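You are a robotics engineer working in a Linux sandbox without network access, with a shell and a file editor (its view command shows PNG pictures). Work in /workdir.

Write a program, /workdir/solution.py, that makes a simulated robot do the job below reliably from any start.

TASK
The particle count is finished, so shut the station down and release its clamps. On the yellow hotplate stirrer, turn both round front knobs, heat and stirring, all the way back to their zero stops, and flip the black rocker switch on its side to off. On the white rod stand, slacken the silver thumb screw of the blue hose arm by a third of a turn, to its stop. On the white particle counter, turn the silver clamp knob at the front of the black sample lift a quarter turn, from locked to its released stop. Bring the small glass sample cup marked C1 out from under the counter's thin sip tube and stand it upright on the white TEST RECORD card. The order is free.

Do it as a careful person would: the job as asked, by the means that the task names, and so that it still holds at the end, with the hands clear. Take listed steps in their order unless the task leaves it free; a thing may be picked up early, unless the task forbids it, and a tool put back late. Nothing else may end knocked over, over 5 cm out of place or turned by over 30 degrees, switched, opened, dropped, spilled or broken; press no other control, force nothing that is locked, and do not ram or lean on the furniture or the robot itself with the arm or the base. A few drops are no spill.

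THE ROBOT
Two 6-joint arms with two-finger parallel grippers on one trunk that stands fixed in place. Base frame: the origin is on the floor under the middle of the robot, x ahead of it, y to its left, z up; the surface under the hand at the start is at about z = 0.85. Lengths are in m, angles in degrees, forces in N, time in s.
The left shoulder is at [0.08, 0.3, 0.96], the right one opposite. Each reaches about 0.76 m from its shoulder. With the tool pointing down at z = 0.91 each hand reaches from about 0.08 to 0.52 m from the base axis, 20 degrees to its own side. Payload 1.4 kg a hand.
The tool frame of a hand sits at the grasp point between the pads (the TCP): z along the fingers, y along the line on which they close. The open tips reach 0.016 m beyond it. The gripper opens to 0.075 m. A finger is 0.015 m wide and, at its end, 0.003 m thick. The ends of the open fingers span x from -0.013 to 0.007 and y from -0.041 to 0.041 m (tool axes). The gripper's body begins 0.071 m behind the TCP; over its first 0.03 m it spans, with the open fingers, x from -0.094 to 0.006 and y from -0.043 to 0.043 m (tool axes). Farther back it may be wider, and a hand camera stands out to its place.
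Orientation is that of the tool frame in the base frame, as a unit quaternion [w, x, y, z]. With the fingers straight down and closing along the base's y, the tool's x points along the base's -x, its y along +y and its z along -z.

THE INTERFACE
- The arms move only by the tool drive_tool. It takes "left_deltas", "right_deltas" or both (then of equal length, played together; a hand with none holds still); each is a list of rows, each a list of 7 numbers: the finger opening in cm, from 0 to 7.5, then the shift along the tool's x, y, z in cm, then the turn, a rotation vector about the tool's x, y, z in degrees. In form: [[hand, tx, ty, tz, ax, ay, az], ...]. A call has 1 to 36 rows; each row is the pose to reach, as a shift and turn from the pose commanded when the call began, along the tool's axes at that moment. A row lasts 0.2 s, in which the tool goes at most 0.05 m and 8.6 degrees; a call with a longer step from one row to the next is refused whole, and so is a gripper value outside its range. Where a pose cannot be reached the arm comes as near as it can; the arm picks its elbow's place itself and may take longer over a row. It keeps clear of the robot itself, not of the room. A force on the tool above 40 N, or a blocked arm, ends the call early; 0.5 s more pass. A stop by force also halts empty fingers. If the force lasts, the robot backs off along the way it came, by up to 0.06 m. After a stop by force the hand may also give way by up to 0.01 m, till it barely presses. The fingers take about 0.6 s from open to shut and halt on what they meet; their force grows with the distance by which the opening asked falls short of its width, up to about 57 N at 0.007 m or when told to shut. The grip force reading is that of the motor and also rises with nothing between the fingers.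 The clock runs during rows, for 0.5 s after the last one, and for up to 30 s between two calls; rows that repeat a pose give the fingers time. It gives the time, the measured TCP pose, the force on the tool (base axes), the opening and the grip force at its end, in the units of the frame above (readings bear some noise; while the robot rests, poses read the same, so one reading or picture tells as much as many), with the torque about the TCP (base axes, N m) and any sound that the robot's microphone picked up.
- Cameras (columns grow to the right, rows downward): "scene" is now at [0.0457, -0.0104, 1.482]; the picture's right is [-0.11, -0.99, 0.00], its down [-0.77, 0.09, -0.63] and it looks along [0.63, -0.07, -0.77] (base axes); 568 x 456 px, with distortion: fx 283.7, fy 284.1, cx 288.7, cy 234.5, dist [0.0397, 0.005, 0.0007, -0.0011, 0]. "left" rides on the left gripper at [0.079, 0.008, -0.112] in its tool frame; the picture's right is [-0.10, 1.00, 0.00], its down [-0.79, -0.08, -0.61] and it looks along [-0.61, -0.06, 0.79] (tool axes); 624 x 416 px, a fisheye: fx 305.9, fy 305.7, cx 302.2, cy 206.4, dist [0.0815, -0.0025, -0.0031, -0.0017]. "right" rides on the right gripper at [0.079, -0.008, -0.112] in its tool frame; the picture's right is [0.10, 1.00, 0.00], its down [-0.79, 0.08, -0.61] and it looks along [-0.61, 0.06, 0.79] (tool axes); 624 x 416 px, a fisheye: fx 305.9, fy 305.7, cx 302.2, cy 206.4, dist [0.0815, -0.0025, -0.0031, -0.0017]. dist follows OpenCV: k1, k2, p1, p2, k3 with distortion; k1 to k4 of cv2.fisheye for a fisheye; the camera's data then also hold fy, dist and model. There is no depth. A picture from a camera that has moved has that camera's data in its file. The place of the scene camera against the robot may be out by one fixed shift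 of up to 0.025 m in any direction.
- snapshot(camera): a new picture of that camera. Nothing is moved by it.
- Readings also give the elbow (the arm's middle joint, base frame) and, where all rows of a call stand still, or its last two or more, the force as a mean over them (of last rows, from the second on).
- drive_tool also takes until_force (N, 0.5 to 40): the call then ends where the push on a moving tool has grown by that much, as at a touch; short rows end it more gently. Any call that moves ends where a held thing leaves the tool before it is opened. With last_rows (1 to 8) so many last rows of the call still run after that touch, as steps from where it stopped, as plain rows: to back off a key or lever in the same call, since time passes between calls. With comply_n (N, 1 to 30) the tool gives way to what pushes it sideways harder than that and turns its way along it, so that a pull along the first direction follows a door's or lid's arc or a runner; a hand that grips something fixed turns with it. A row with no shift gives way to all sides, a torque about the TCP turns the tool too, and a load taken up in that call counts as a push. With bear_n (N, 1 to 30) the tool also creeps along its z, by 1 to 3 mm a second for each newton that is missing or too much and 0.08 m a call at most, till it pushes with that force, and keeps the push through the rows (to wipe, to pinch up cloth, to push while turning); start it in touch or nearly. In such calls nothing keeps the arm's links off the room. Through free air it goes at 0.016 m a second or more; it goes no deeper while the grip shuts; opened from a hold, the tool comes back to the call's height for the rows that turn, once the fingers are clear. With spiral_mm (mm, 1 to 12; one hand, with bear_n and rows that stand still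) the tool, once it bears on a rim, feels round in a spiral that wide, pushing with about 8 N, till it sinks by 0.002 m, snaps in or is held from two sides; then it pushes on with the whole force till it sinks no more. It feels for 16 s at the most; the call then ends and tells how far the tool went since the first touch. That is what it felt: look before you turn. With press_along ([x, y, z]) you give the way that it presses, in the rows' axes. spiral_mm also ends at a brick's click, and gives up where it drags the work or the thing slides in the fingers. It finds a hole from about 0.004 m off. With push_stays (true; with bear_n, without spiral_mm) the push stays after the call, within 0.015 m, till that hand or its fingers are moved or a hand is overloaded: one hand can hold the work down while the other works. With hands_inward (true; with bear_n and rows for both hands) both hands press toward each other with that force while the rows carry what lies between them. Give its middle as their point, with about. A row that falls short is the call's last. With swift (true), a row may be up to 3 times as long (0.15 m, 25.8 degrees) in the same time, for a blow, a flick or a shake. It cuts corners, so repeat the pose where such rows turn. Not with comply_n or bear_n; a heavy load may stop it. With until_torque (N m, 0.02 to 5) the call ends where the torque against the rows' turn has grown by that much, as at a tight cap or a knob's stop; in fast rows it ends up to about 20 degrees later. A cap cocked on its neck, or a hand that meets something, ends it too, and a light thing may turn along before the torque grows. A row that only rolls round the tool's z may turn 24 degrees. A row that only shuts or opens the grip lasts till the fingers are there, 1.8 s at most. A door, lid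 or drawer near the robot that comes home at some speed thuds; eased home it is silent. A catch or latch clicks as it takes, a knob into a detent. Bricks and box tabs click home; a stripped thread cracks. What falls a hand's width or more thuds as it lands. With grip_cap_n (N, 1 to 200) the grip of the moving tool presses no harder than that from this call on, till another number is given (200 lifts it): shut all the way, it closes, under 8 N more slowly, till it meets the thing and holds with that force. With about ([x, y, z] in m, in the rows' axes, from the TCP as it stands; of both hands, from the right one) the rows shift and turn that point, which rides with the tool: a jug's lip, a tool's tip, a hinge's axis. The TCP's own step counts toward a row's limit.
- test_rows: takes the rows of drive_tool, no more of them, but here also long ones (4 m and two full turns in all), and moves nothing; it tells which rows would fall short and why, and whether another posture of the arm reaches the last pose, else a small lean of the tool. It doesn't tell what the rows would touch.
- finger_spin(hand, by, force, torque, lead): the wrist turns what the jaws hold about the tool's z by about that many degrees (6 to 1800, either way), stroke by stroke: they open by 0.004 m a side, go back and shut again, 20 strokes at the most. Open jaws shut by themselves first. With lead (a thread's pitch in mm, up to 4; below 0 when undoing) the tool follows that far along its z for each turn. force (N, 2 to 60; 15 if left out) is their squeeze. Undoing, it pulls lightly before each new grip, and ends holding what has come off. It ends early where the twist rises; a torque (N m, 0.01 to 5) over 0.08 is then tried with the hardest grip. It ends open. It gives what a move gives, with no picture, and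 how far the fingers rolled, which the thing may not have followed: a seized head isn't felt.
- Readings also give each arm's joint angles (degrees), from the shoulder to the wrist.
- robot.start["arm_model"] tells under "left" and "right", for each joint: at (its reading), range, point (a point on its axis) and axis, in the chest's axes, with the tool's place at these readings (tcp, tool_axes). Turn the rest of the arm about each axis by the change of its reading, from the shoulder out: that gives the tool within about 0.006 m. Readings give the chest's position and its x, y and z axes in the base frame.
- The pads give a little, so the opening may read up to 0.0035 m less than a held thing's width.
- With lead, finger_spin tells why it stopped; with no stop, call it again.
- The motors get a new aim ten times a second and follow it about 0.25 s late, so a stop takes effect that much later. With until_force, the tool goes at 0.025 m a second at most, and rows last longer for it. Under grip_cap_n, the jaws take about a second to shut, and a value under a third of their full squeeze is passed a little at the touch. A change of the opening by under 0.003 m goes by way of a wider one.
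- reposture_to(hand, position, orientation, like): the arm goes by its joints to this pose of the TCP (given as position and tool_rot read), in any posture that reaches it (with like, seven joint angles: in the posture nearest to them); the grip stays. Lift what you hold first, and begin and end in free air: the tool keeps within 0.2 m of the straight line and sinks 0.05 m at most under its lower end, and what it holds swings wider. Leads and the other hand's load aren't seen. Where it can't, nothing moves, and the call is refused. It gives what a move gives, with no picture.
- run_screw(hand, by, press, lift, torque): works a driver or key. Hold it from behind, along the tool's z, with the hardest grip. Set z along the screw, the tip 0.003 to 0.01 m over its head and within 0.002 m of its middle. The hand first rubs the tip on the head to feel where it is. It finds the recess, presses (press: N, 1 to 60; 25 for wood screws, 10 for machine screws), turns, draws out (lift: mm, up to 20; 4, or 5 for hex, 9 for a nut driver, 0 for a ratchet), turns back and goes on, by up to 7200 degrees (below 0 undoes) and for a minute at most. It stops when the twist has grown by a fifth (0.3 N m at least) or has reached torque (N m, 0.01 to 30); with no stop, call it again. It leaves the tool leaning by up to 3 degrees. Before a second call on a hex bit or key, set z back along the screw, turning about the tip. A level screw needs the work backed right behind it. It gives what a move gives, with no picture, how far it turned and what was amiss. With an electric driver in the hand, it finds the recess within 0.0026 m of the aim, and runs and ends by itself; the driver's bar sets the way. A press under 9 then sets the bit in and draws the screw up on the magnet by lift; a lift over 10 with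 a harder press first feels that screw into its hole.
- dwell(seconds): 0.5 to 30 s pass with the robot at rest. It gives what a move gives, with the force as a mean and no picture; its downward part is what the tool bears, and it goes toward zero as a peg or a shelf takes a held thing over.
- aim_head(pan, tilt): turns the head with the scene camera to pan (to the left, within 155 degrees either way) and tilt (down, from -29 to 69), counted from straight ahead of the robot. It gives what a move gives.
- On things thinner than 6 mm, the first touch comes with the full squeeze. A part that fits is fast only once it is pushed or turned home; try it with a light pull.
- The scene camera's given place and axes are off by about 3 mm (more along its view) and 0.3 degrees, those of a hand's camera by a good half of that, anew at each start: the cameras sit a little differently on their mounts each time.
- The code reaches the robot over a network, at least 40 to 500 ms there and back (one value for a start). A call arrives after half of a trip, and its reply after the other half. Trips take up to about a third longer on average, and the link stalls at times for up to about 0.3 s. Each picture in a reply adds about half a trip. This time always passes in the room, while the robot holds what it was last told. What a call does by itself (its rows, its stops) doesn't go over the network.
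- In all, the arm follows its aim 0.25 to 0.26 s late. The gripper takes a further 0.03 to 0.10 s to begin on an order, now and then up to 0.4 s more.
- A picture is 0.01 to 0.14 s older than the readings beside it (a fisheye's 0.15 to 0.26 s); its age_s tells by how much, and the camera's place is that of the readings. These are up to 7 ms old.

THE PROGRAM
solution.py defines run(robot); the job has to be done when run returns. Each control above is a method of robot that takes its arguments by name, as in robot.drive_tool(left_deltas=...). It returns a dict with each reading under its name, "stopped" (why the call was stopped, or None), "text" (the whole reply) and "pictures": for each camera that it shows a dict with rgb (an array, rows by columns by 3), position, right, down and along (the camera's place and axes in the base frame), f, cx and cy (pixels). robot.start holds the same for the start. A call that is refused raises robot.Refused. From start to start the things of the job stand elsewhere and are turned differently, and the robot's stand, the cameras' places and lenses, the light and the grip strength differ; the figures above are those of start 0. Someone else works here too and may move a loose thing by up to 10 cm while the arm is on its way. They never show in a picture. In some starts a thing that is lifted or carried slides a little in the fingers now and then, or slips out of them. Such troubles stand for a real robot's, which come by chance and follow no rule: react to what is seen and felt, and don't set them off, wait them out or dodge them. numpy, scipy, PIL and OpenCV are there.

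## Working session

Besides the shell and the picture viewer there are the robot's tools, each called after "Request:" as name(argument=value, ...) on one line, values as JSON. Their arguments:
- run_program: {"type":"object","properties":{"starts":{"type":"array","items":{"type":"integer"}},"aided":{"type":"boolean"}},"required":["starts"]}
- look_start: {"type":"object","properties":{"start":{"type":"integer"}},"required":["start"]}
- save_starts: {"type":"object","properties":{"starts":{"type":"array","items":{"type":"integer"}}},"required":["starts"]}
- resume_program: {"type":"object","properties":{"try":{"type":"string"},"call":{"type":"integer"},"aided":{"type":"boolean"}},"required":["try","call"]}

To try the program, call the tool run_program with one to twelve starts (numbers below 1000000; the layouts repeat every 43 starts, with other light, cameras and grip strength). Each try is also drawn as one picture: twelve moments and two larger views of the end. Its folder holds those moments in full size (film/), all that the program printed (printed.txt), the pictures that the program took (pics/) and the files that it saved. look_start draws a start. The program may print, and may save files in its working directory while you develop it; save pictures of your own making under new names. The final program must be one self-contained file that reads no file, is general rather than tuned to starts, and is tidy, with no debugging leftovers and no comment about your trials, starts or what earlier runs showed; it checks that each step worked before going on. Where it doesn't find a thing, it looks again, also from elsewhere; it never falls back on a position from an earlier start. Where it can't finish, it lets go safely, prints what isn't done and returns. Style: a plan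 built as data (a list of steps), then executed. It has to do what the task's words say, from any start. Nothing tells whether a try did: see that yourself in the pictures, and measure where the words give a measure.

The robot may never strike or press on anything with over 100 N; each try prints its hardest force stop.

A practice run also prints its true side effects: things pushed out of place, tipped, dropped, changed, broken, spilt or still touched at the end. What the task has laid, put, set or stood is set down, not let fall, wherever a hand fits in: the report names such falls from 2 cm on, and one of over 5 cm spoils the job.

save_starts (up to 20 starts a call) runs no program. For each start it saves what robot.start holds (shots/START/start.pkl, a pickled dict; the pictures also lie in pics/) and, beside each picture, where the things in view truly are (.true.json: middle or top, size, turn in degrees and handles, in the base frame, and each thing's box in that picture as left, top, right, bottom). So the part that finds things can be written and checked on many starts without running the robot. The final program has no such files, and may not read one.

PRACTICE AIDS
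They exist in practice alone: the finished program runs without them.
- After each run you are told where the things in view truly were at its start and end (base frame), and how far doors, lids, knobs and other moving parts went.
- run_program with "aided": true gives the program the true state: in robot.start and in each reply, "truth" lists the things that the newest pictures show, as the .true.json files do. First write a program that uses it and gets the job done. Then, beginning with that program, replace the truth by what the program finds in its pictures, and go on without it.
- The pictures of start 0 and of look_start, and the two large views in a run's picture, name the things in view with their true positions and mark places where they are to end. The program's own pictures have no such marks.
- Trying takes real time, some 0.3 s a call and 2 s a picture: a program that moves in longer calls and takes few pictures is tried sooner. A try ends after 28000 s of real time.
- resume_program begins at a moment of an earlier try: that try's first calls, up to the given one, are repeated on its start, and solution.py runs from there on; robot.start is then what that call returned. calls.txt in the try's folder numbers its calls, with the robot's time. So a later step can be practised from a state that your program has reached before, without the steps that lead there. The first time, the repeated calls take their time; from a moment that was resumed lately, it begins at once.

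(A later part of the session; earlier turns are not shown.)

```bash
cd /workdir; mkdir -p dev view; cat > dev/summ.py <<'E'
import json,pickle,glob
import numpy as np
for s in range(33):
    d=pickle.load(open(f'shots/{s}/start.pkl','rb'))
    T={}
    for c in ['scene','left','right']:
        for t in json.load(open(f'shots/{s}/pics/000_{c}.true.json'))['things']:
            T.setdefault(t['name'],t)
    print('==',s,d['head pan, tilt'],d['chest position'],d['left_position'],d['right_position'],d['pictures']['scene']['position'],d['pictures']['scene']['f'],d['pictures']['scene']['rgb'].shape,d['pictures']['left']['f'],d['pictures']['left']['rgb'].shape)
    for n,t in T.items():
        if 'key' in n: continue
        print('   ',n,{k:v for k,v in t.items() if k in('centre','axis','pivot','now','yaw','size','shut_open','foot_top_z')})
E
python3 dev/summ.py | cut -c1-220 | head -170
```

```text
== 0 [-6.5, 50.6] [-0.0001, 0.0002, 0.96] [0.394, 0.2987, 0.8871] [0.3956, -0.3028, 0.8845] [ 0.0457 -0.0104  1.482 ] 283.7 (456, 568, 3) 305.9 (416, 624, 3)
    heat knob {'centre': [0.548, 0.191, 0.901], 'axis': [0.46, 0.02, -0.89], 'pivot': [0.551, 0.192, 0.893], 'now': 120.0, 'shut_open': [0.0, 270.0]}
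    stirring knob {'centre': [0.551, 0.107, 0.901], 'axis': [0.46, 0.02, -0.89], 'pivot': [0.555, 0.108, 0.893], 'now': 135.0, 'shut_open': [0.0, 270.0]}
    arm thumb screw {'centre': [0.655, -0.008, 1.152], 'axis': [-1.0, 0.0, 0.0], 'pivot': [0.67, -0.008, 1.152], 'now': 0.0, 'shut_open': [0.0, 120.0]}
    sample cup {'centre': [0.573, -0.287, 0.892], 'size': [0.057, 0.056, 0.036], 'yaw': -170.0, 'foot_top_z': [0.874, 0.91]}
    test record card {'centre': [0.43, -0.197, 0.851], 'size': [0.127, 0.076, 0.002], 'yaw': 148.0, 'foot_top_z': [0.85, 0.852]}
    sample lift {'centre': [0.584, -0.352, 0.884], 'axis': [0.0, 0.0, 1.0], 'now': -0.0, 'shut_open': [0.0, 0.035]}
== 1 [-47.2, 42.4] [-0.0, -0.0001, 0.96] [0.397, 0.2981, 0.8855] [0.188, -0.6277, 0.8825] [ 0.0232 -0.0747  1.496 ] 236.8 (456, 568, 3) 305.9 (416, 624, 3)
    heat knob {'centre': [0.558, -0.499, 0.901], 'axis': [0.34, -0.31, -0.89], 'pivot': [0.561, -0.502, 0.893], 'now': 120.0, 'shut_open': [0.0, 270.0]}
    stirring knob {'centre': [0.501, -0.561, 0.901], 'axis': [0.34, -0.31, -0.89], 'pivot': [0.504, -0.564, 0.893], 'now': 135.0, 'shut_open': [0.0, 270.0]}
    stirrer power switch {'centre': [0.697, -0.54, 0.902], 'axis': [0.0, 0.0, 1.0], 'pivot': [0.696, -0.542, 0.902], 'now': 13.0, 'shut_open': [-13.0, 13.0]}
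    arm thumb screw {'centre': [0.493, -0.717, 1.152], 'axis': [-0.71, 0.71, 0.0], 'pivot': [0.503, -0.727, 1.152], 'now': 0.0, 'shut_open': [0.0, 120.0]}
    lift clamp knob {'centre': [0.141, -0.91, 0.902], 'axis': [-0.71, 0.71, 0.0], 'pivot': [0.156, -0.926, 0.902], 'now': 0.0, 'shut_open': [0.0, 90.0]}
    sample cup {'centre': [0.209, -0.864, 0.892], 'size': [0.057, 0.056, 0.036], 'yaw': -146.0, 'foot_top_z': [0.874, 0.91]}
    test record card {'centre': [0.216, -0.66, 0.851], 'size': [0.127, 0.076, 0.002], 'yaw': -62.0, 'foot_top_z': [0.85, 0.852]}
    sample lift {'centre': [0.199, -0.909, 0.884], 'axis': [0.0, 0.0, 1.0], 'now': -0.0, 'shut_open': [0.0, 0.035]}
    tube stand {'centre': [0.535, -0.815, 1.21], 'size': [0.15, 0.245, 0.72], 'yaw': -135.0, 'foot_top_z': [0.85, 1.57]}
    tote lid {'centre': [0.332, -0.863, 0.539], 'size': [0.597, 0.422, 0.031], 'yaw': -135.0, 'foot_top_z': [0.524, 0.554]}
== 2 [-17.9, 49.4] [0.0001, 0.0001, 0.9601] [0.3966, 0.301, 0.885] [0.3965, -0.3003, 0.884] [ 0.0432 -0.0289  1.4839] 234.7 (456, 568, 3) 305.9 (416, 624, 3)
    heat knob {'centre': [0.498, -0.009, 0.901], 'axis': [0.46, 0.02, -0.89], 'pivot': [0.501, -0.008, 0.893], 'now': 120.0, 'shut_open': [0.0, 270.0]}
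    stirring knob {'centre': [0.501, -0.093, 0.901], 'axis': [0.46, 0.02, -0.89], 'pivot': [0.505, -0.092, 0.893], 'now': 135.0, 'shut_open': [0.0, 270.0]}
    stirrer power switch {'centre': [0.625, 0.061, 0.902], 'axis': [0.0, 0.0, 1.0], 'pivot': [0.625, 0.059, 0.902], 'now': 13.0, 'shut_open': [-13.0, 13.0]}
    arm thumb screw {'centre': [0.605, -0.208, 1.152], 'axis': [-1.0, 0.0, 0.0], 'pivot': [0.62, -0.208, 1.152], 'now': 0.0, 'shut_open': [0.0, 120.0]}
    lift clamp knob {'centre': [0.493, -0.594, 0.902], 'axis': [-1.0, 0.0, 0.0], 'pivot': [0.515, -0.594, 0.902], 'now': 0.0, 'shut_open': [0.0, 90.0]}
    sample cup {'centre': [0.533, -0.477, 0.892], 'size': [0.057, 0.056, 0.036], 'yaw': 95.0, 'foot_top_z': [0.874, 0.91]}
    test record card {'centre': [0.365, -0.247, 0.851], 'size': [0.127, 0.076, 0.002], 'yaw': 150.0, 'foot_top_z': [0.85, 0.852]}
    sample lift {'centre': [0.534, -0.552, 0.884], 'axis': [0.0, 0.0, 1.0], 'now': -0.0, 'shut_open': [0.0, 0.035]}
    tube stand {'centre': [0.705, -0.248, 1.21], 'size': [0.15, 0.245, 0.72], 'yaw': -90.0, 'foot_top_z': [0.85, 1.57]}
    hotplate stirrer {'centre': [0.649, -0.044, 0.9], 'size': [0.206, 0.346, 0.1], 'yaw': -87.0, 'foot_top_z': [0.85, 0.95]}
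    blue hose arm {'centre': [0.636, -0.175, 1.165], 'axis': [0.0, 0.0, 1.0], 'pivot': [0.632, -0.228, 1.155], 'now': 0.0, 'shut_open': [0.0, 110.0]}
    big beaker {'centre': [0.676, -0.034, 1.03], 'size': [0.108, 0.105, 0.159], 'yaw': -38.0, 'foot_top_z': [0.95, 1.109]}
    tote lid {'centre': [0.595, -0.425, 0.539], 'size': [0.597, 0.422, 0.031], 'yaw': -90.0, 'foot_top_z': [0.524, 0.554]}
== 3 [-14.0, 38.1] [0.0001, -0.0, 0.96] [0.3989, 0.3026, 0.8855] [0.3971, -0.301, 0.8841] [ 0.0568 -0.0256  1.5037] 222.6 (456, 568, 3) 305.9 (416, 624, 3)
    heat knob {'centre': [0.598, 0.141, 0.901], 'axis': [0.46, 0.02, -0.89], 'pivot': [0.601, 0.142, 0.893], 'now': 120.0, 'shut_open': [0.0, 270.0]}
    stirring knob {'centre': [0.601, 0.057, 0.901], 'axis': [0.46, 0.02, -0.89], 'pivot': [0.605, 0.058, 0.893], 'now': 135.0, 'shut_open': [0.0, 270.0]}
    arm thumb screw {'centre': [0.705, -0.058, 1.152], 'axis': [-1.0, 0.0, 0.0], 'pivot': [0.72, -0.058, 1.152], 'now': 0.0, 'shut_open': [0.0, 120.0]}
    lift clamp knob {'centre': [0.593, -0.444, 0.902], 'axis': [-1.0, 0.0, 0.0], 'pivot': [0.615, -0.444, 0.902], 'now': 0.0, 'shut_open': [0.0, 90.0]}
    sample cup {'centre': [0.64, -0.331, 0.892], 'size': [0.057, 0.056, 0.036], 'yaw': 44.0, 'foot_top_z': [0.874, 0.91]}
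    test record card {'centre': [0.538, -0.183, 0.851], 'size': [0.127, 0.076, 0.002], 'yaw': 145.0, 'foot_top_z': [0.85, 0.852]}
    sample lift {'centre': [0.634, -0.402, 0.884], 'axis': [0.0, 0.0, 1.0], 'now': -0.0, 'shut_open': [0.0, 0.035]}
== 4 [3.0, 47.6] [-0.0, -0.0, 0.9601] [0.2738, 0.5839, 0.8877] [0.3069, -0.2974, 0.8847] [0.0498 0.005  1.4868] 242.7 (456, 568, 3) 305.9 (416, 624, 3)
    heat knob {'centre': [0.498, 0.291, 0.901], 'axis': [0.46, 0.02, -0.89], 'pivot': [0.501, 0.292, 0.893], 'now': 120.0, 'shut_open': [0.0, 270.0]}
    stirring knob {'centre': [0.501, 0.207, 0.901], 'axis': [0.46, 0.02, -0.89], 'pivot': [0.505, 0.208, 0.893], 'now': 135.0, 'shut_open': [0.0, 270.0]}
    stirrer power switch {'centre': [0.625, 0.361, 0.902], 'axis': [0.0, 0.0, 1.0], 'pivot': [0.625, 0.359, 0.902], 'now': 13.0, 'shut_open': [-13.0, 13.0]}
    arm thumb screw {'centre': [0.605, 0.092, 1.152], 'axis': [-1.0, 0.0, 0.0], 'pivot': [0.62, 0.092, 1.152], 'now': 0.0, 'shut_open': [0.0, 120.0]}
    lift clamp knob {'centre': [0.493, -0.294, 0.902], 'axis': [-1.0, 0.0, 0.0], 'pivot': [0.515, -0.294, 0.902], 'now': 0.0, 'shut_open': [0.0, 90.0]}
    sample cup {'centre': [0.53, -0.217, 0.892], 'size': [0.057, 0.056, 0.036], 'yaw': 38.0, 'foot_top_z': [0.874, 0.91]}
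    test record card {'centre': [0.41, 0.053, 0.851], 'size': [0.127, 0.076, 0.002], 'yaw': 73.0, 'foot_top_z': [0.85, 0.852]}
    sample lift {'centre': [0.534, -0.252, 0.884], 'axis': [0.0, 0.0, 1.0], 'now': -0.0, 'shut_open': [0.0, 0.035]}
== 5 [4.4, 36.1] [-0.0, -0.0001, 0.9599] [0.398, 0.2996, 0.8867] [0.3974, -0.2996, 0.8845] [0.0614 0.0082 1.5075] 244.1 (456, 568, 3) 305.9 (416, 624, 3)
    heat knob {'centre': [0.648, 0.241, 0.901], 'axis': [0.46, 0.02, -0.89], 'pivot': [0.651, 0.242, 0.893], 'now': 120.0, 'shut_open': [0.0, 270.0]}
    stirring knob {'centre': [0.651, 0.157, 0.901], 'axis': [0.46, 0.02, -0.89], 'pivot': [0.655, 0.158, 0.893], 'now': 135.0, 'shut_open': [0.0, 270.0]}
    arm thumb screw {'centre': [0.755, 0.042, 1.152], 'axis': [-1.0, 0.0, 0.0], 'pivot': [0.77, 0.042, 1.152], 'now': 0.0, 'shut_open': [0.0, 120.0]}
    lift clamp knob {'centre': [0.643, -0.344, 0.902], 'axis': [-1.0, 0.0, 0.0], 'pivot': [0.665, -0.344, 0.902], 'now': 0.0, 'shut_open': [0.0, 90.0]}
    sample cup {'centre': [0.662, -0.251, 0.892], 'size': [0.057, 0.056, 0.036], 'yaw': -137.0, 'foot_top_z': [0.874, 0.91]}
    test record card {'centre': [0.567, -0.137, 0.851], 'size': [0.127, 0.076, 0.002], 'yaw': -174.0, 'foot_top_z': [0.85, 0.852]}
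    sample lift {'centre': [0.684, -0.302, 0.884], 'axis': [0.0, 0.0, 1.0], 'now': -0.0, 'shut_open': [0.0, 0.035]}
== 6 [-1.1, 42.7] [-0.0001, -0.0001, 0.9597] [0.3979, 0.3, 0.885] [0.397, -0.2998, 0.8846] [ 0.0554 -0.002   1.4954] 253.4 (456, 568, 3) 305.9 (416, 624, 3)
    heat knob {'centre': [0.648, 0.241, 0.901], 'axis': [0.46, 0.02, -0.89], 'pivot': [0.651, 0.242, 0.893], 'now': 120.0, 'shut_open': [0.0, 270.0]}
    stirring knob {'centre': [0.651, 0.157, 0.901], 'axis': [0.46, 0.02, -0.89], 'pivot': [0.655, 0.158, 0.893], 'now': 135.0, 'shut_open': [0.0, 270.0]}
    arm thumb screw {'centre': [0.755, 0.042, 1.152], 'axis': [-1.0, 0.0, 0.0], 'pivot': [0.77, 0.042, 1.152], 'now': 0.0, 'shut_open': [0.0, 120.0]}
    lift clamp knob {'centre': [0.643, -0.344, 0.902], 'axis': [-1.0, 0.0, 0.0], 'pivot': [0.665, -0.344, 0.902], 'now': 0.0, 'shut_open': [0.0, 90.0]}
    sample cup {'centre': [0.667, -0.23, 0.892], 'size': [0.057, 0.056, 0.036], 'yaw': 68.0, 'foot_top_z': [0.874, 0.91]}
    test record card {'centre': [0.532, -0.154, 0.851], 'size': [0.127, 0.076, 0.002], 'yaw': -62.0, 'foot_top_z': [0.85, 0.852]}
    sample lift {'centre': [0.684, -0.302, 0.884], 'axis': [0.0, 0.0, 1.0], 'now': -0.0, 'shut_open': [0.0, 0.035]}
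== 7 [-7.6, 52.1] [0.0002, 0.0, 0.9598] [0.3975, 0.3005, 0.8851] [0.3988, -0.3012, 0.8844] [ 0.0437 -0.0119  1.4797] 238.3 (456, 568, 3) 305.9 (416, 624, 3)
    heat knob {'centre': [0.548, 0.141, 0.901], 'axis': [0.46, 0.02, -0.89], 'pivot': [0.551, 0.142, 0.893], 'now': 120.0, 'shut_open': [0.0, 270.0]}
    stirring knob {'centre': [0.551, 0.057, 0.901], 'axis': [0.46, 0.02, -0.89], 'pivot': [0.555, 0.058, 0.893], 'now': 135.0, 'shut_open': [0.0, 270.0]}
    arm thumb screw {'centre': [0.655, -0.058, 1.152], 'axis': [-1.0, 0.0, 0.0], 'pivot': [0.67, -0.058, 1.152], 'now': 0.0, 'shut_open': [0.0, 120.0]}
    lift clamp knob {'centre': [0.543, -0.444, 0.902], 'axis': [-1.0, 0.0, 0.0], 'pivot': [0.565, -0.444, 0.902], 'now': 0.0, 'shut_open': [0.0, 90.0]}
    sample cup {'centre': [0.598, -0.336, 0.892], 'size': [0.057, 0.056, 0.036], 'yaw': -177.0, 'foot_top_z': [0.874, 0.91]}
    test record card {'centre': [0.41, -0.09, 0.851], 'size': [0.127, 0.076, 0.002], 'yaw': 147.0, 'foot_top_z': [0.85, 0.852]}
    sample lift {'centre': [0.584, -0.402, 0.884], 'axis': [0.0, 0.0, 1.0], 'now': -0.0, 'shut_open': [0.0, 0.035]}
== 8 [-30.8, 41.0] [-0.0002, 0.0001, 0.96] [0.3973, 0.298, 0.8846] [0.3934, -0.3021, 0.8847] [ 0.0427 -0.0529  1.4985] 237.7 (456, 568, 3) 305.9 (416, 624, 3)
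    heat knob {'centre': [0.548, -0.159, 0.901], 'axis': [0.46, 0.02, -0.89], 'pivot': [0.551, -0.158, 0.893], 'now': 120.0, 'shut_open': [0.0, 270.0]}
    stirring knob {'centre': [0.551, -0.243, 0.901], 'axis': [0.46, 0.02, -0.89], 'pivot': [0.555, -0.242, 0.893], 'now': 135.0, 'shut_open': [0.0, 270.0]}
    stirrer power switch {'centre': [0.675, -0.089, 0.902], 'axis': [0.0, 0.0, 1.0], 'pivot': [0.675, -0.091, 0.902], 'now': 13.0, 'shut_open': [-13.0, 13.0]}
    arm thumb screw {'centre': [0.655, -0.358, 1.152], 'axis': [-1.0, 0.0, 0.0], 'pivot': [0.67, -0.358, 1.152], 'now': 0.0, 'shut_open': [0.0, 120.0]}
    sample cup {'centre': [0.59, -0.62, 0.892], 'size': [0.057, 0.056, 0.036], 'yaw': 81.0, 'foot_top_z': [0.874, 0.91]}
    test record card {'centre': [0.392, -0.496, 0.851], 'size': [0.127, 0.076, 0.002], 'yaw': -87.0, 'foot_top_z': [0.85, 0.852]}
    hotplate stirrer {'centre': [0.699, -0.194, 0.9], 'size': [0.206, 0.346, 0.1], 'yaw': -87.0, 'foot_top_z': [0.85, 0.95]}
    tube stand {'centre': [0.755, -0.398, 1.21], 'size': [0.15, 0.245, 0.72], 'yaw': -90.0, 'foot_top_z': [0.85, 1.57]}
    big beaker {'centre': [0.726, -0.184, 1.03], 'size': [0.108, 0.105, 0.159], 'yaw': -38.0, 'foot_top_z': [0.95, 1.109]}
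    blue hose arm {'centre': [0.686, -0.325, 1.165], 'axis': [0.0, 0.0, 1.0], 'pivot': [0.682, -0.378, 1.155], 'now': 0.0, 'shut_open': [0.0, 110.0]}
    sample lift {'centre': [0.584, -0.702, 0.884], 'axis': [0.0, 0.0, 1.0], 'now': -0.0, 'shut_open': [0.0, 0.035]}
== 9 [-6.7, 42.9] [-0.0001, 0.0, 0.9599] [0.3976, 0.3009, 0.8856] [0.3979, -0.3024, 0.8844] [ 0.0546 -0.0117  1.495 ] 264.3 (456, 568, 3) 305.9 (416, 624, 3)
    heat knob {'centre': [0.598, 0.191, 0.901], 'axis': [0.46, 0.02, -0.89], 'pivot': [0.601, 0.192, 0.893], 'now': 120.0, 'shut_open': [0.0, 270.0]}
    stirring knob {'centre': [0.601, 0.107, 0.901], 'axis': [0.46, 0.02, -0.89], 'pivot': [0.605, 0.108, 0.893], 'now': 135.0, 'shut_open': [0.0, 270.0]}
    arm thumb screw {'centre': [0.705, -0.008, 1.152], 'axis': [-1.0, 0.0, 0.0], 'pivot': [0.72, -0.008, 1.152], 'now': 0.0, 'shut_open': [0.0, 120.0]}
    lift clamp knob {'centre': [0.593, -0.394, 0.902], 'axis': [-1.0, 0.0, 0.0], 'pivot': [0.615, -0.394, 0.902], 'now': 0.0, 'shut_open': [0.0, 90.0]}
    sample cup {'centre': [0.639, -0.311, 0.892], 'size': [0.057, 0.056, 0.036], 'yaw': -44.0, 'foot_top_z': [0.874, 0.91]}
    test record card {'centre': [0.466, -0.193, 0.851], 'size': [0.127, 0.076, 0.002], 'yaw': 111.0, 'foot_top_z': [0.85, 0.852]}
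    sample lift {'centre': [0.634, -0.352, 0.884], 'axis': [0.0, 0.0, 1.0], 'now': -0.0, 'shut_open': [0.0, 0.035]}
== 10 [2.7, 44.4] [-0.0, 0.0001, 0.9601] [0.3971, 0.2988, 0.8842] [0.3979, -0.3007, 0.8847] [0.0535 0.0046 1.4924] 214.8 (456, 568, 3) 305.9 (416, 624, 3)
    heat knob {'centre': [0.648, 0.191, 0.901], 'axis': [0.46, 0.02, -0.89], 'pivot': [0.651, 0.192, 0.893], 'now': 120.0, 'shut_open': [0.0, 270.0]}
    stirring knob {'centre': [0.651, 0.107, 0.901], 'axis': [0.46, 0.02, -0.89], 'pivot': [0.655, 0.108, 0.893], 'now': 135.0, 'shut_open': [0.0, 270.0]}
    arm thumb screw {'centre': [0.755, -0.008, 1.152], 'axis': [-1.0, 0.0, 0.0], 'pivot': [0.77, -0.008, 1.152], 'now': 0.0, 'shut_open': [0.0, 120.0]}
    lift clamp knob {'centre': [0.643, -0.394, 0.902], 'axis': [-1.0, 0.0, 0.0], 'pivot': [0.665, -0.394, 0.902], 'now': 0.0, 'shut_open': [0.0, 90.0]}
    sample cup {'centre': [0.667, -0.278, 0.892], 'size': [0.057, 0.056, 0.036], 'yaw': 152.0, 'foot_top_z': [0.874, 0.91]}
    test record card {'centre': [0.533, 0.028, 0.851], 'size': [0.127, 0.076, 0.002], 'yaw': -44.0, 'foot_top_z': [0.85, 0.852]}
    sample lift {'centre': [0.684, -0.352, 0.884], 'axis': [0.0, 0.0, 1.0], 'now': -0.0, 'shut_open': [0.0, 0.035]}
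== 11 [-6.9, 51.5] [-0.0001, -0.0002, 0.9599] [0.3972, 0.3026, 0.8859] [0.3072, -0.3019, 0.8845] [ 0.0445 -0.011   1.4805] 241.6 (456, 568, 3) 305.9 (416, 624, 3)
    heat knob {'centre': [0.498, 0.191, 0.901], 'axis': [0.46, 0.02, -0.89], 'pivot': [0.501, 0.192, 0.893], 'now': 120.0, 'shut_open': [0.0, 270.0]}
    stirring knob {'centre': [0.501, 0.107, 0.901], 'axis': [0.46, 0.02, -0.89], 'pivot': [0.505, 0.108, 0.893], 'now': 135.0, 'shut_open': [0.0, 270.0]}
    arm thumb screw {'centre': [0.605, -0.008, 1.152], 'axis': [-1.0, 0.0, 0.0], 'pivot': [0.62, -0.008, 1.152], 'now': 0.0, 'shut_open': [0.0, 120.0]}
    sample cup {'centre': [0.548, -0.271, 0.892], 'size': [0.057, 0.056, 0.036], 'yaw': -5.0, 'foot_top_z': [0.874, 0.91]}
    test record card {'centre': [0.377, -0.108, 0.851], 'size': [0.127, 0.076, 0.002], 'yaw': 100.0, 'foot_top_z': [0.85, 0.852]}
    sample lift {'centre': [0.534, -0.352, 0.884], 'axis': [0.0, 0.0, 1.0], 'now': -0.0, 'shut_open': [0.0, 0.035]}
    hotplate stirrer {'centre': [0.649, 0.156, 0.9], 'size': [0.206, 0.346, 0.1], 'yaw': -87.0, 'foot_top_z': [0.85, 0.95]}
== 12 [5.1, 45.1] [0.0, -0.0001, 0.96] [0.3971, 0.3021, 0.8853] [0.3966, -0.2994, 0.8847] [0.0526 0.0087 1.4913] 282.0 (456, 568, 3) 305.9 (416, 624, 3)
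    heat knob {'centre': [0.648, 0.241, 0.901], 'axis': [0.46, 0.02, -0.89], 'pivot': [0.651, 0.242, 0.893], 'now': 120.0, 'shut_open': [0.0, 270.0]}
    stirring knob {'centre': [0.651, 0.157, 0.901], 'axis': [0.46, 0.02, -0.89], 'pivot': [0.655, 0.158, 0.893], 'now': 135.0, 'shut_open': [0.0, 270.0]}
    arm thumb screw {'centre': [0.755, 0.042, 1.152], 'axis': [-1.0, 0.0, 0.0], 'pivot': [0.77, 0.042, 1.152], 'now': 0.0, 'shut_open': [0.0, 120.0]}
    lift clamp knob {'centre': [0.643, -0.344, 0.902], 'axis': [-1.0, 0.0, 0.0], 'pivot': [0.665, -0.344, 0.902], 'now': 0.0, 'shut_open': [0.0, 90.0]}
    sample cup {'centre': [0.664, -0.228, 0.892], 'size': [0.057, 0.056, 0.036], 'yaw': -123.0, 'foot_top_z': [0.874, 0.91]}
    test record card {'centre': [0.581, -0.131, 0.851], 'size': [0.127, 0.076, 0.002], 'yaw': 15.0, 'foot_top_z': [0.85, 0.852]}
    sample lift {'centre': [0.684, -0.302, 0.884], 'axis': [0.0, 0.0, 1.0], 'now': -0.0, 'shut_open': [0.0, 0.035]}
== 13 [3.0, 39.1] [0.0001, -0.0001, 0.96] [0.3984, 0.2978, 0.885] [0.3967, -0.2993, 0.8841] [0.0588 0.0056 1.5019] 248.9 (456, 568, 3) 305.9 (416, 624, 3)
    heat knob {'centre': [0.598, 0.241, 0.901], 'axis': [0.46, 0.02, -0.89], 'pivot': [0.601, 0.242, 0.893], 'now': 120.0, 'shut_open': [0.0, 270.0]}
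    stirring knob {'centre': [0.601, 0.157, 0.901], 'axis': [0.46, 0.02, -0.89], 'pivot': [0.605, 0.158, 0.893], 'now': 135.0, 'shut_open': [0.0, 270.0]}
    arm thumb screw {'centre': [0.705, 0.042, 1.152], 'axis': [-1.0, 0.0, 0.0], 'pivot': [0.72, 0.042, 1.152], 'now': 0.0, 'shut_open': [0.0, 120.0]}
    lift clamp knob {'centre': [0.593, -0.344, 0.902], 'axis': [-1.0, 0.0, 0.0], 'pivot': [0.615, -0.344, 0.902], 'now': 0.0, 'shut_open': [0.0, 90.0]}
    sample cup {'centre': [0.619, -0.246, 0.892], 'size': [0.057, 0.056, 0.036], 'yaw': 101.0, 'foot_top_z': [0.874, 0.91]}
    test record card {'centre': [0.5, -0.132, 0.851], 'size': [0.127, 0.076, 0.002], 'yaw': -62.0, 'foot_top_z': [0.85, 0.852]}
    sample lift {'centre': [0.634, -0.302, 0.884], 'axis': [0.0, 0.0, 1.0], 'now': -0.0, 'shut_open': [0.0, 0.035]}
== 14 [-4.3, 36.9] [-0.0001, 0.0, 0.9599] [0.3971, 0.2992, 0.8852] [0.397, -0.2993, 0.8843] [ 0.0607 -0.008   1.5059] 298.2 (456, 568, 3) 305.9 (416, 624, 3)
    heat knob {'centre': [0.648, 0.141, 0.901], 'axis': [0.46, 0.02, -0.89], 'pivot': [0.651, 0.142, 0.893], 'now': 120.0, 'shut_open': [0.0, 270.0]}
    stirring knob {'centre': [0.651, 0.057, 0.901], 'axis': [0.46, 0.02, -0.89], 'pivot': [0.655, 0.058, 0.893], 'now': 135.0, 'shut_open': [0.0, 270.0]}
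    arm thumb screw {'centre': [0.755, -0.058, 1.152], 'axis': [-1.0, 0.0, 0.0], 'pivot': [0.77, -0.058, 1.152], 'now': 0.0, 'shut_open': [0.0, 120.0]}
    lift clamp knob {'centre': [0.643, -0.444, 0.902], 'axis': [-1.0, 0.0, 0.0], 'pivot': [0.665, -0.444, 0.902], 'now': 0.0, 'shut_open': [0.0, 90.0]}
    sample cup {'centre': [0.661, -0.385, 0.892], 'size': [0.057, 0.056, 0.036], 'yaw': -123.0, 'foot_top_z': [0.874, 0.91]}
    test record card {'centre': [0.541, -0.132, 0.851], 'size': [0.127, 0.076, 0.002], 'yaw': -110.0, 'foot_top_z': [0.85, 0.852]}
    sample lift {'centre': [0.684, -0.402, 0.884], 'axis': [0.0, 0.0, 1.0], 'now': -0.0, 'shut_open': [0.0, 0.035]}
== 15 [-4.3, 40.4] [-0.0002, -0.0, 0.96] [0.3973, 0.2987, 0.885] [0.3983, -0.2982, 0.8844] [ 0.0575 -0.0077  1.4995] 224.5 (456, 568, 3) 305.9 (416, 624, 3)
    heat knob {'centre': [0.548, 0.141, 0.901], 'axis': [0.46, 0.02, -0.89], 'pivot': [0.551, 0.142, 0.893], 'now': 120.0, 'shut_open': [0.0, 270.0]}
    stirring knob {'centre': [0.551, 0.057, 0.901], 'axis': [0.46, 0.02, -0.89], 'pivot': [0.555, 0.058, 0.893], 'now': 135.0, 'shut_open': [0.0, 270.0]}
    arm thumb screw {'centre': [0.655, -0.058, 1.152], 'axis': [-1.0, 0.0, 0.0], 'pivot': [0.67, -0.058, 1.152], 'now': 0.0, 'shut_open': [0.0, 120.0]}
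    lift clamp knob {'centre': [0.543, -0.444, 0.902], 'axis': [-1.0, 0.0, 0.0], 'pivot': [0.565, -0.444, 0.902], 'now': 0.0, 'shut_open': [0.0, 90.0]}
    sample cup {'centre': [0.59, -0.352, 0.892], 'size': [0.057, 0.056, 0.036], 'yaw': -159.0, 'foot_top_z': [0.874, 0.91]}
    test record card {'centre': [0.452, -0.226, 0.851], 'size': [0.127, 0.076, 0.002], 'yaw': -41.0, 'foot_top_z': [0.85, 0.852]}
    sample lift {'centre': [0.584, -0.402, 0.884], 'axis': [0.0, 0.0, 1.0], 'now': -0.0, 'shut_open': [0.0, 0.035]}
== 16 [-3.6, 50.1] [-0.0001, 0.0002, 0.9599] [0.3995, 0.2977, 0.8852] [0.3961, -0.3002, 0.8844] [ 0.0468 -0.0059  1.4828] 275.3 (456, 568, 3) 305.9 (416, 624, 3)
    heat knob {'centre': [0.598, 0.191, 0.901], 'axis': [0.46, 0.02, -0.89], 'pivot': [0.601, 0.192, 0.893], 'now': 120.0, 'shut_open': [0.0, 270.0]}
    stirring knob {'centre': [0.601, 0.107, 0.901], 'axis': [0.46, 0.02, -0.89], 'pivot': [0.605, 0.108, 0.893], 'now': 135.0, 'shut_open': [0.0, 270.0]}
    arm thumb screw {'centre': [0.705, -0.008, 1.152], 'axis': [-1.0, 0.0, 0.0], 'pivot': [0.72, -0.008, 1.152], 'now': 0.0, 'shut_open': [0.0, 120.0]}
    sample cup {'centre': [0.617, -0.336, 0.892], 'size': [0.057, 0.056, 0.036], 'yaw': 86.0, 'foot_top_z': [0.874, 0.91]}
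    test record card {'centre': [0.468, -0.006, 0.851], 'size': [0.127, 0.076, 0.002], 'yaw': 94.0, 'foot_top_z': [0.85, 0.852]}
    sample lift {'centre': [0.634, -0.352, 0.884], 'axis': [0.0, 0.0, 1.0], 'now': -0.0, 'shut_open': [0.0, 0.035]}
== 17 [-14.5, 42.8] [-0.0001, -0.0001, 0.9599] [0.398, 0.2996, 0.885] [0.3966, -0.2992, 0.8845] [ 0.0521 -0.0254  1.4952] 226.7 (456, 568, 3) 305.9 (416, 624, 3)
    heat knob {'centre': [0.548, 0.141, 0.901], 'axis': [0.46, 0.02, -0.89], 'pivot': [0.551, 0.142, 0.893], 'now': 120.0, 'shut_open': [0.0, 270.0]}
    stirring knob {'centre': [0.551, 0.057, 0.901], 'axis': [0.46, 0.02, -0.89], 'pivot': [0.555, 0.058, 0.893], 'now': 135.0, 'shut_open': [0.0, 270.0]}
    arm thumb screw {'centre': [0.655, -0.058, 1.152], 'axis': [-1.0, 0.0, 0.0], 'pivot': [0.67, -0.058, 1.152], 'now': 0.0, 'shut_open': [0.0, 120.0]}
    lift clamp knob {'centre': [0.543, -0.444, 0.902], 'axis': [-1.0, 0.0, 0.0], 'pivot': [0.565, -0.444, 0.902], 'now': 0.0, 'shut_open': [0.0, 90.0]}
    sample cup {'centre': [0.589, -0.341, 0.892], 'size': [0.057, 0.056, 0.036], 'yaw': -48.0, 'foot_top_z': [0.874, 0.91]}
    test record card {'centre': [0.409, -0.07, 0.851], 'size': [0.127, 0.076, 0.002], 'yaw': 45.0, 'foot_top_z': [0.85, 0.852]}
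    sample lift {'centre': [0.584, -0.402, 0.884], 'axis': [0.0, 0.0, 1.0], 'now': -0.0, 'shut_open': [0.0, 0.035]}
== 18 [-8.4, 39.1] [0.0, 0.0001, 0.9598] [0.3974, 0.3001, 0.8856] [0.3979, -0.3019, 0.8845] [ 0.0578 -0.0154  1.5018] 237.5 (456, 568, 3) 305.9 (416, 624, 3)
    heat knob {'centre': [0.598, 0.191, 0.901], 'axis': [0.46, 0.02, -0.89], 'pivot': [0.601, 0.192, 0.893], 'now': 120.0, 'shut_open': [0.0, 270.0]}
    stirring knob {'centre': [0.601, 0.107, 0.901], 'axis': [0.46, 0.02, -0.89], 'pivot': [0.605, 0.108, 0.893], 'now': 135.0, 'shut_open': [0.0, 270.0]}
    arm thumb screw {'centre': [0.705, -0.008, 1.152], 'axis': [-1.0, 0.0, 0.0], 'pivot': [0.72, -0.008, 1.152], 'now': 0.0, 'shut_open': [0.0, 120.0]}
    lift clamp knob {'centre': [0.593, -0.394, 0.902], 'axis': [-1.0, 0.0, 0.0], 'pivot': [0.615, -0.394, 0.902], 'now': 0.0, 'shut_open': [0.0, 90.0]}
    sample cup {'centre': [0.636, -0.272, 0.892], 'size': [0.057, 0.056, 0.036], 'yaw': -115.0, 'foot_top_z': [0.874, 0.91]}
    test record card {'centre': [0.454, 0.001, 0.851], 'size': [0.127, 0.076, 0.002], 'yaw': 127.0, 'foot_top_z': [0.85, 0.852]}
    sample lift {'centre': [0.634, -0.352, 0.884], 'axis': [0.0, 0.0, 1.0], 'now': -0.0, 'shut_open': [0.0, 0.035]}
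== 19 [7.6, 44.7] [0.0, 0.0, 0.9599] [0.3984, 0.2982, 0.8848] [0.397, -0.2997, 0.8846] [0.0524 0.0132 1.4919] 271.4 (456, 568, 3) 305.9 (416, 624, 3)
    heat knob {'centre': [0.598, 0.291, 0.901], 'axis': [0.46, 0.02, -0.89], 'pivot': [0.601, 0.292, 0.893], 'now': 120.0, 'shut_open': [0.0, 270.0]}
    stirring knob {'centre': [0.601, 0.207, 0.901], 'axis': [0.46, 0.02, -0.89], 'pivot': [0.605, 0.208, 0.893], 'now': 135.0, 'shut_open': [0.0, 270.0]}
    arm thumb screw {'centre': [0.705, 0.092, 1.152], 'axis': [-1.0, 0.0, 0.0], 'pivot': [0.72, 0.092, 1.152], 'now': 0.0, 'shut_open': [0.0, 120.0]}
    lift clamp knob {'centre': [0.593, -0.294, 0.902], 'axis': [-1.0, 0.0, 0.0], 'pivot': [0.615, -0.294, 0.902], 'now': 0.0, 'shut_open': [0.0, 90.0]}
    sample cup {'centre': [0.624, -0.227, 0.892], 'size': [0.057, 0.056, 0.036], 'yaw': -7.0, 'foot_top_z': [0.874, 0.91]}
```

```bash
cd /workdir; cat > dev/mont.py <<'E'
import sys,cv2,numpy as np
def mont(files,out,cols=3,scale=1.0,crop=None):
    ims=[]
    for f in files:
        im=cv2.imread(f)
        if crop: im=im[crop[1]:crop[3],crop[0]:crop[2]]
        im=cv2.resize(im,None,fx=scale,fy=scale,interpolation=cv2.INTER_CUBIC)
        cv2.putText(im,f[-32:],(3,12),0,0.4,(0,0,255),1)
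        ims.append(im)
    h=max(i.shape[0] for i in ims);w=max(i.shape[1] for i in ims)
    rows=(len(ims)+cols-1)//cols
    M=np.zeros((rows*h,cols*w,3),np.uint8)
    for k,i in enumerate(ims):
        M[k//cols*h:k//cols*h+i.shape[0],k%cols*w:k%cols*w+i.shape[1]]=i
    cv2.imwrite(out,M)
if __name__=='__main__':
    a=sys.argv
    crop=None
    if ',' in a[4]: crop=[int(x) for x in a[4].split(',')]; files=a[5:]
    else: files=a[4:]
    mont(files,a[1],int(a[2]),float(a[3]),crop)
E
python3 dev/mont.py view/a.png 3 1 shots/{0,1,2,3,4,5,6,7,8}/pics/000_scene.png; python3 dev/mont.py view/b.png 1 3.5 130,0,500,320 shots/0/pics/000_scene.png
```

```text
(no output)
```

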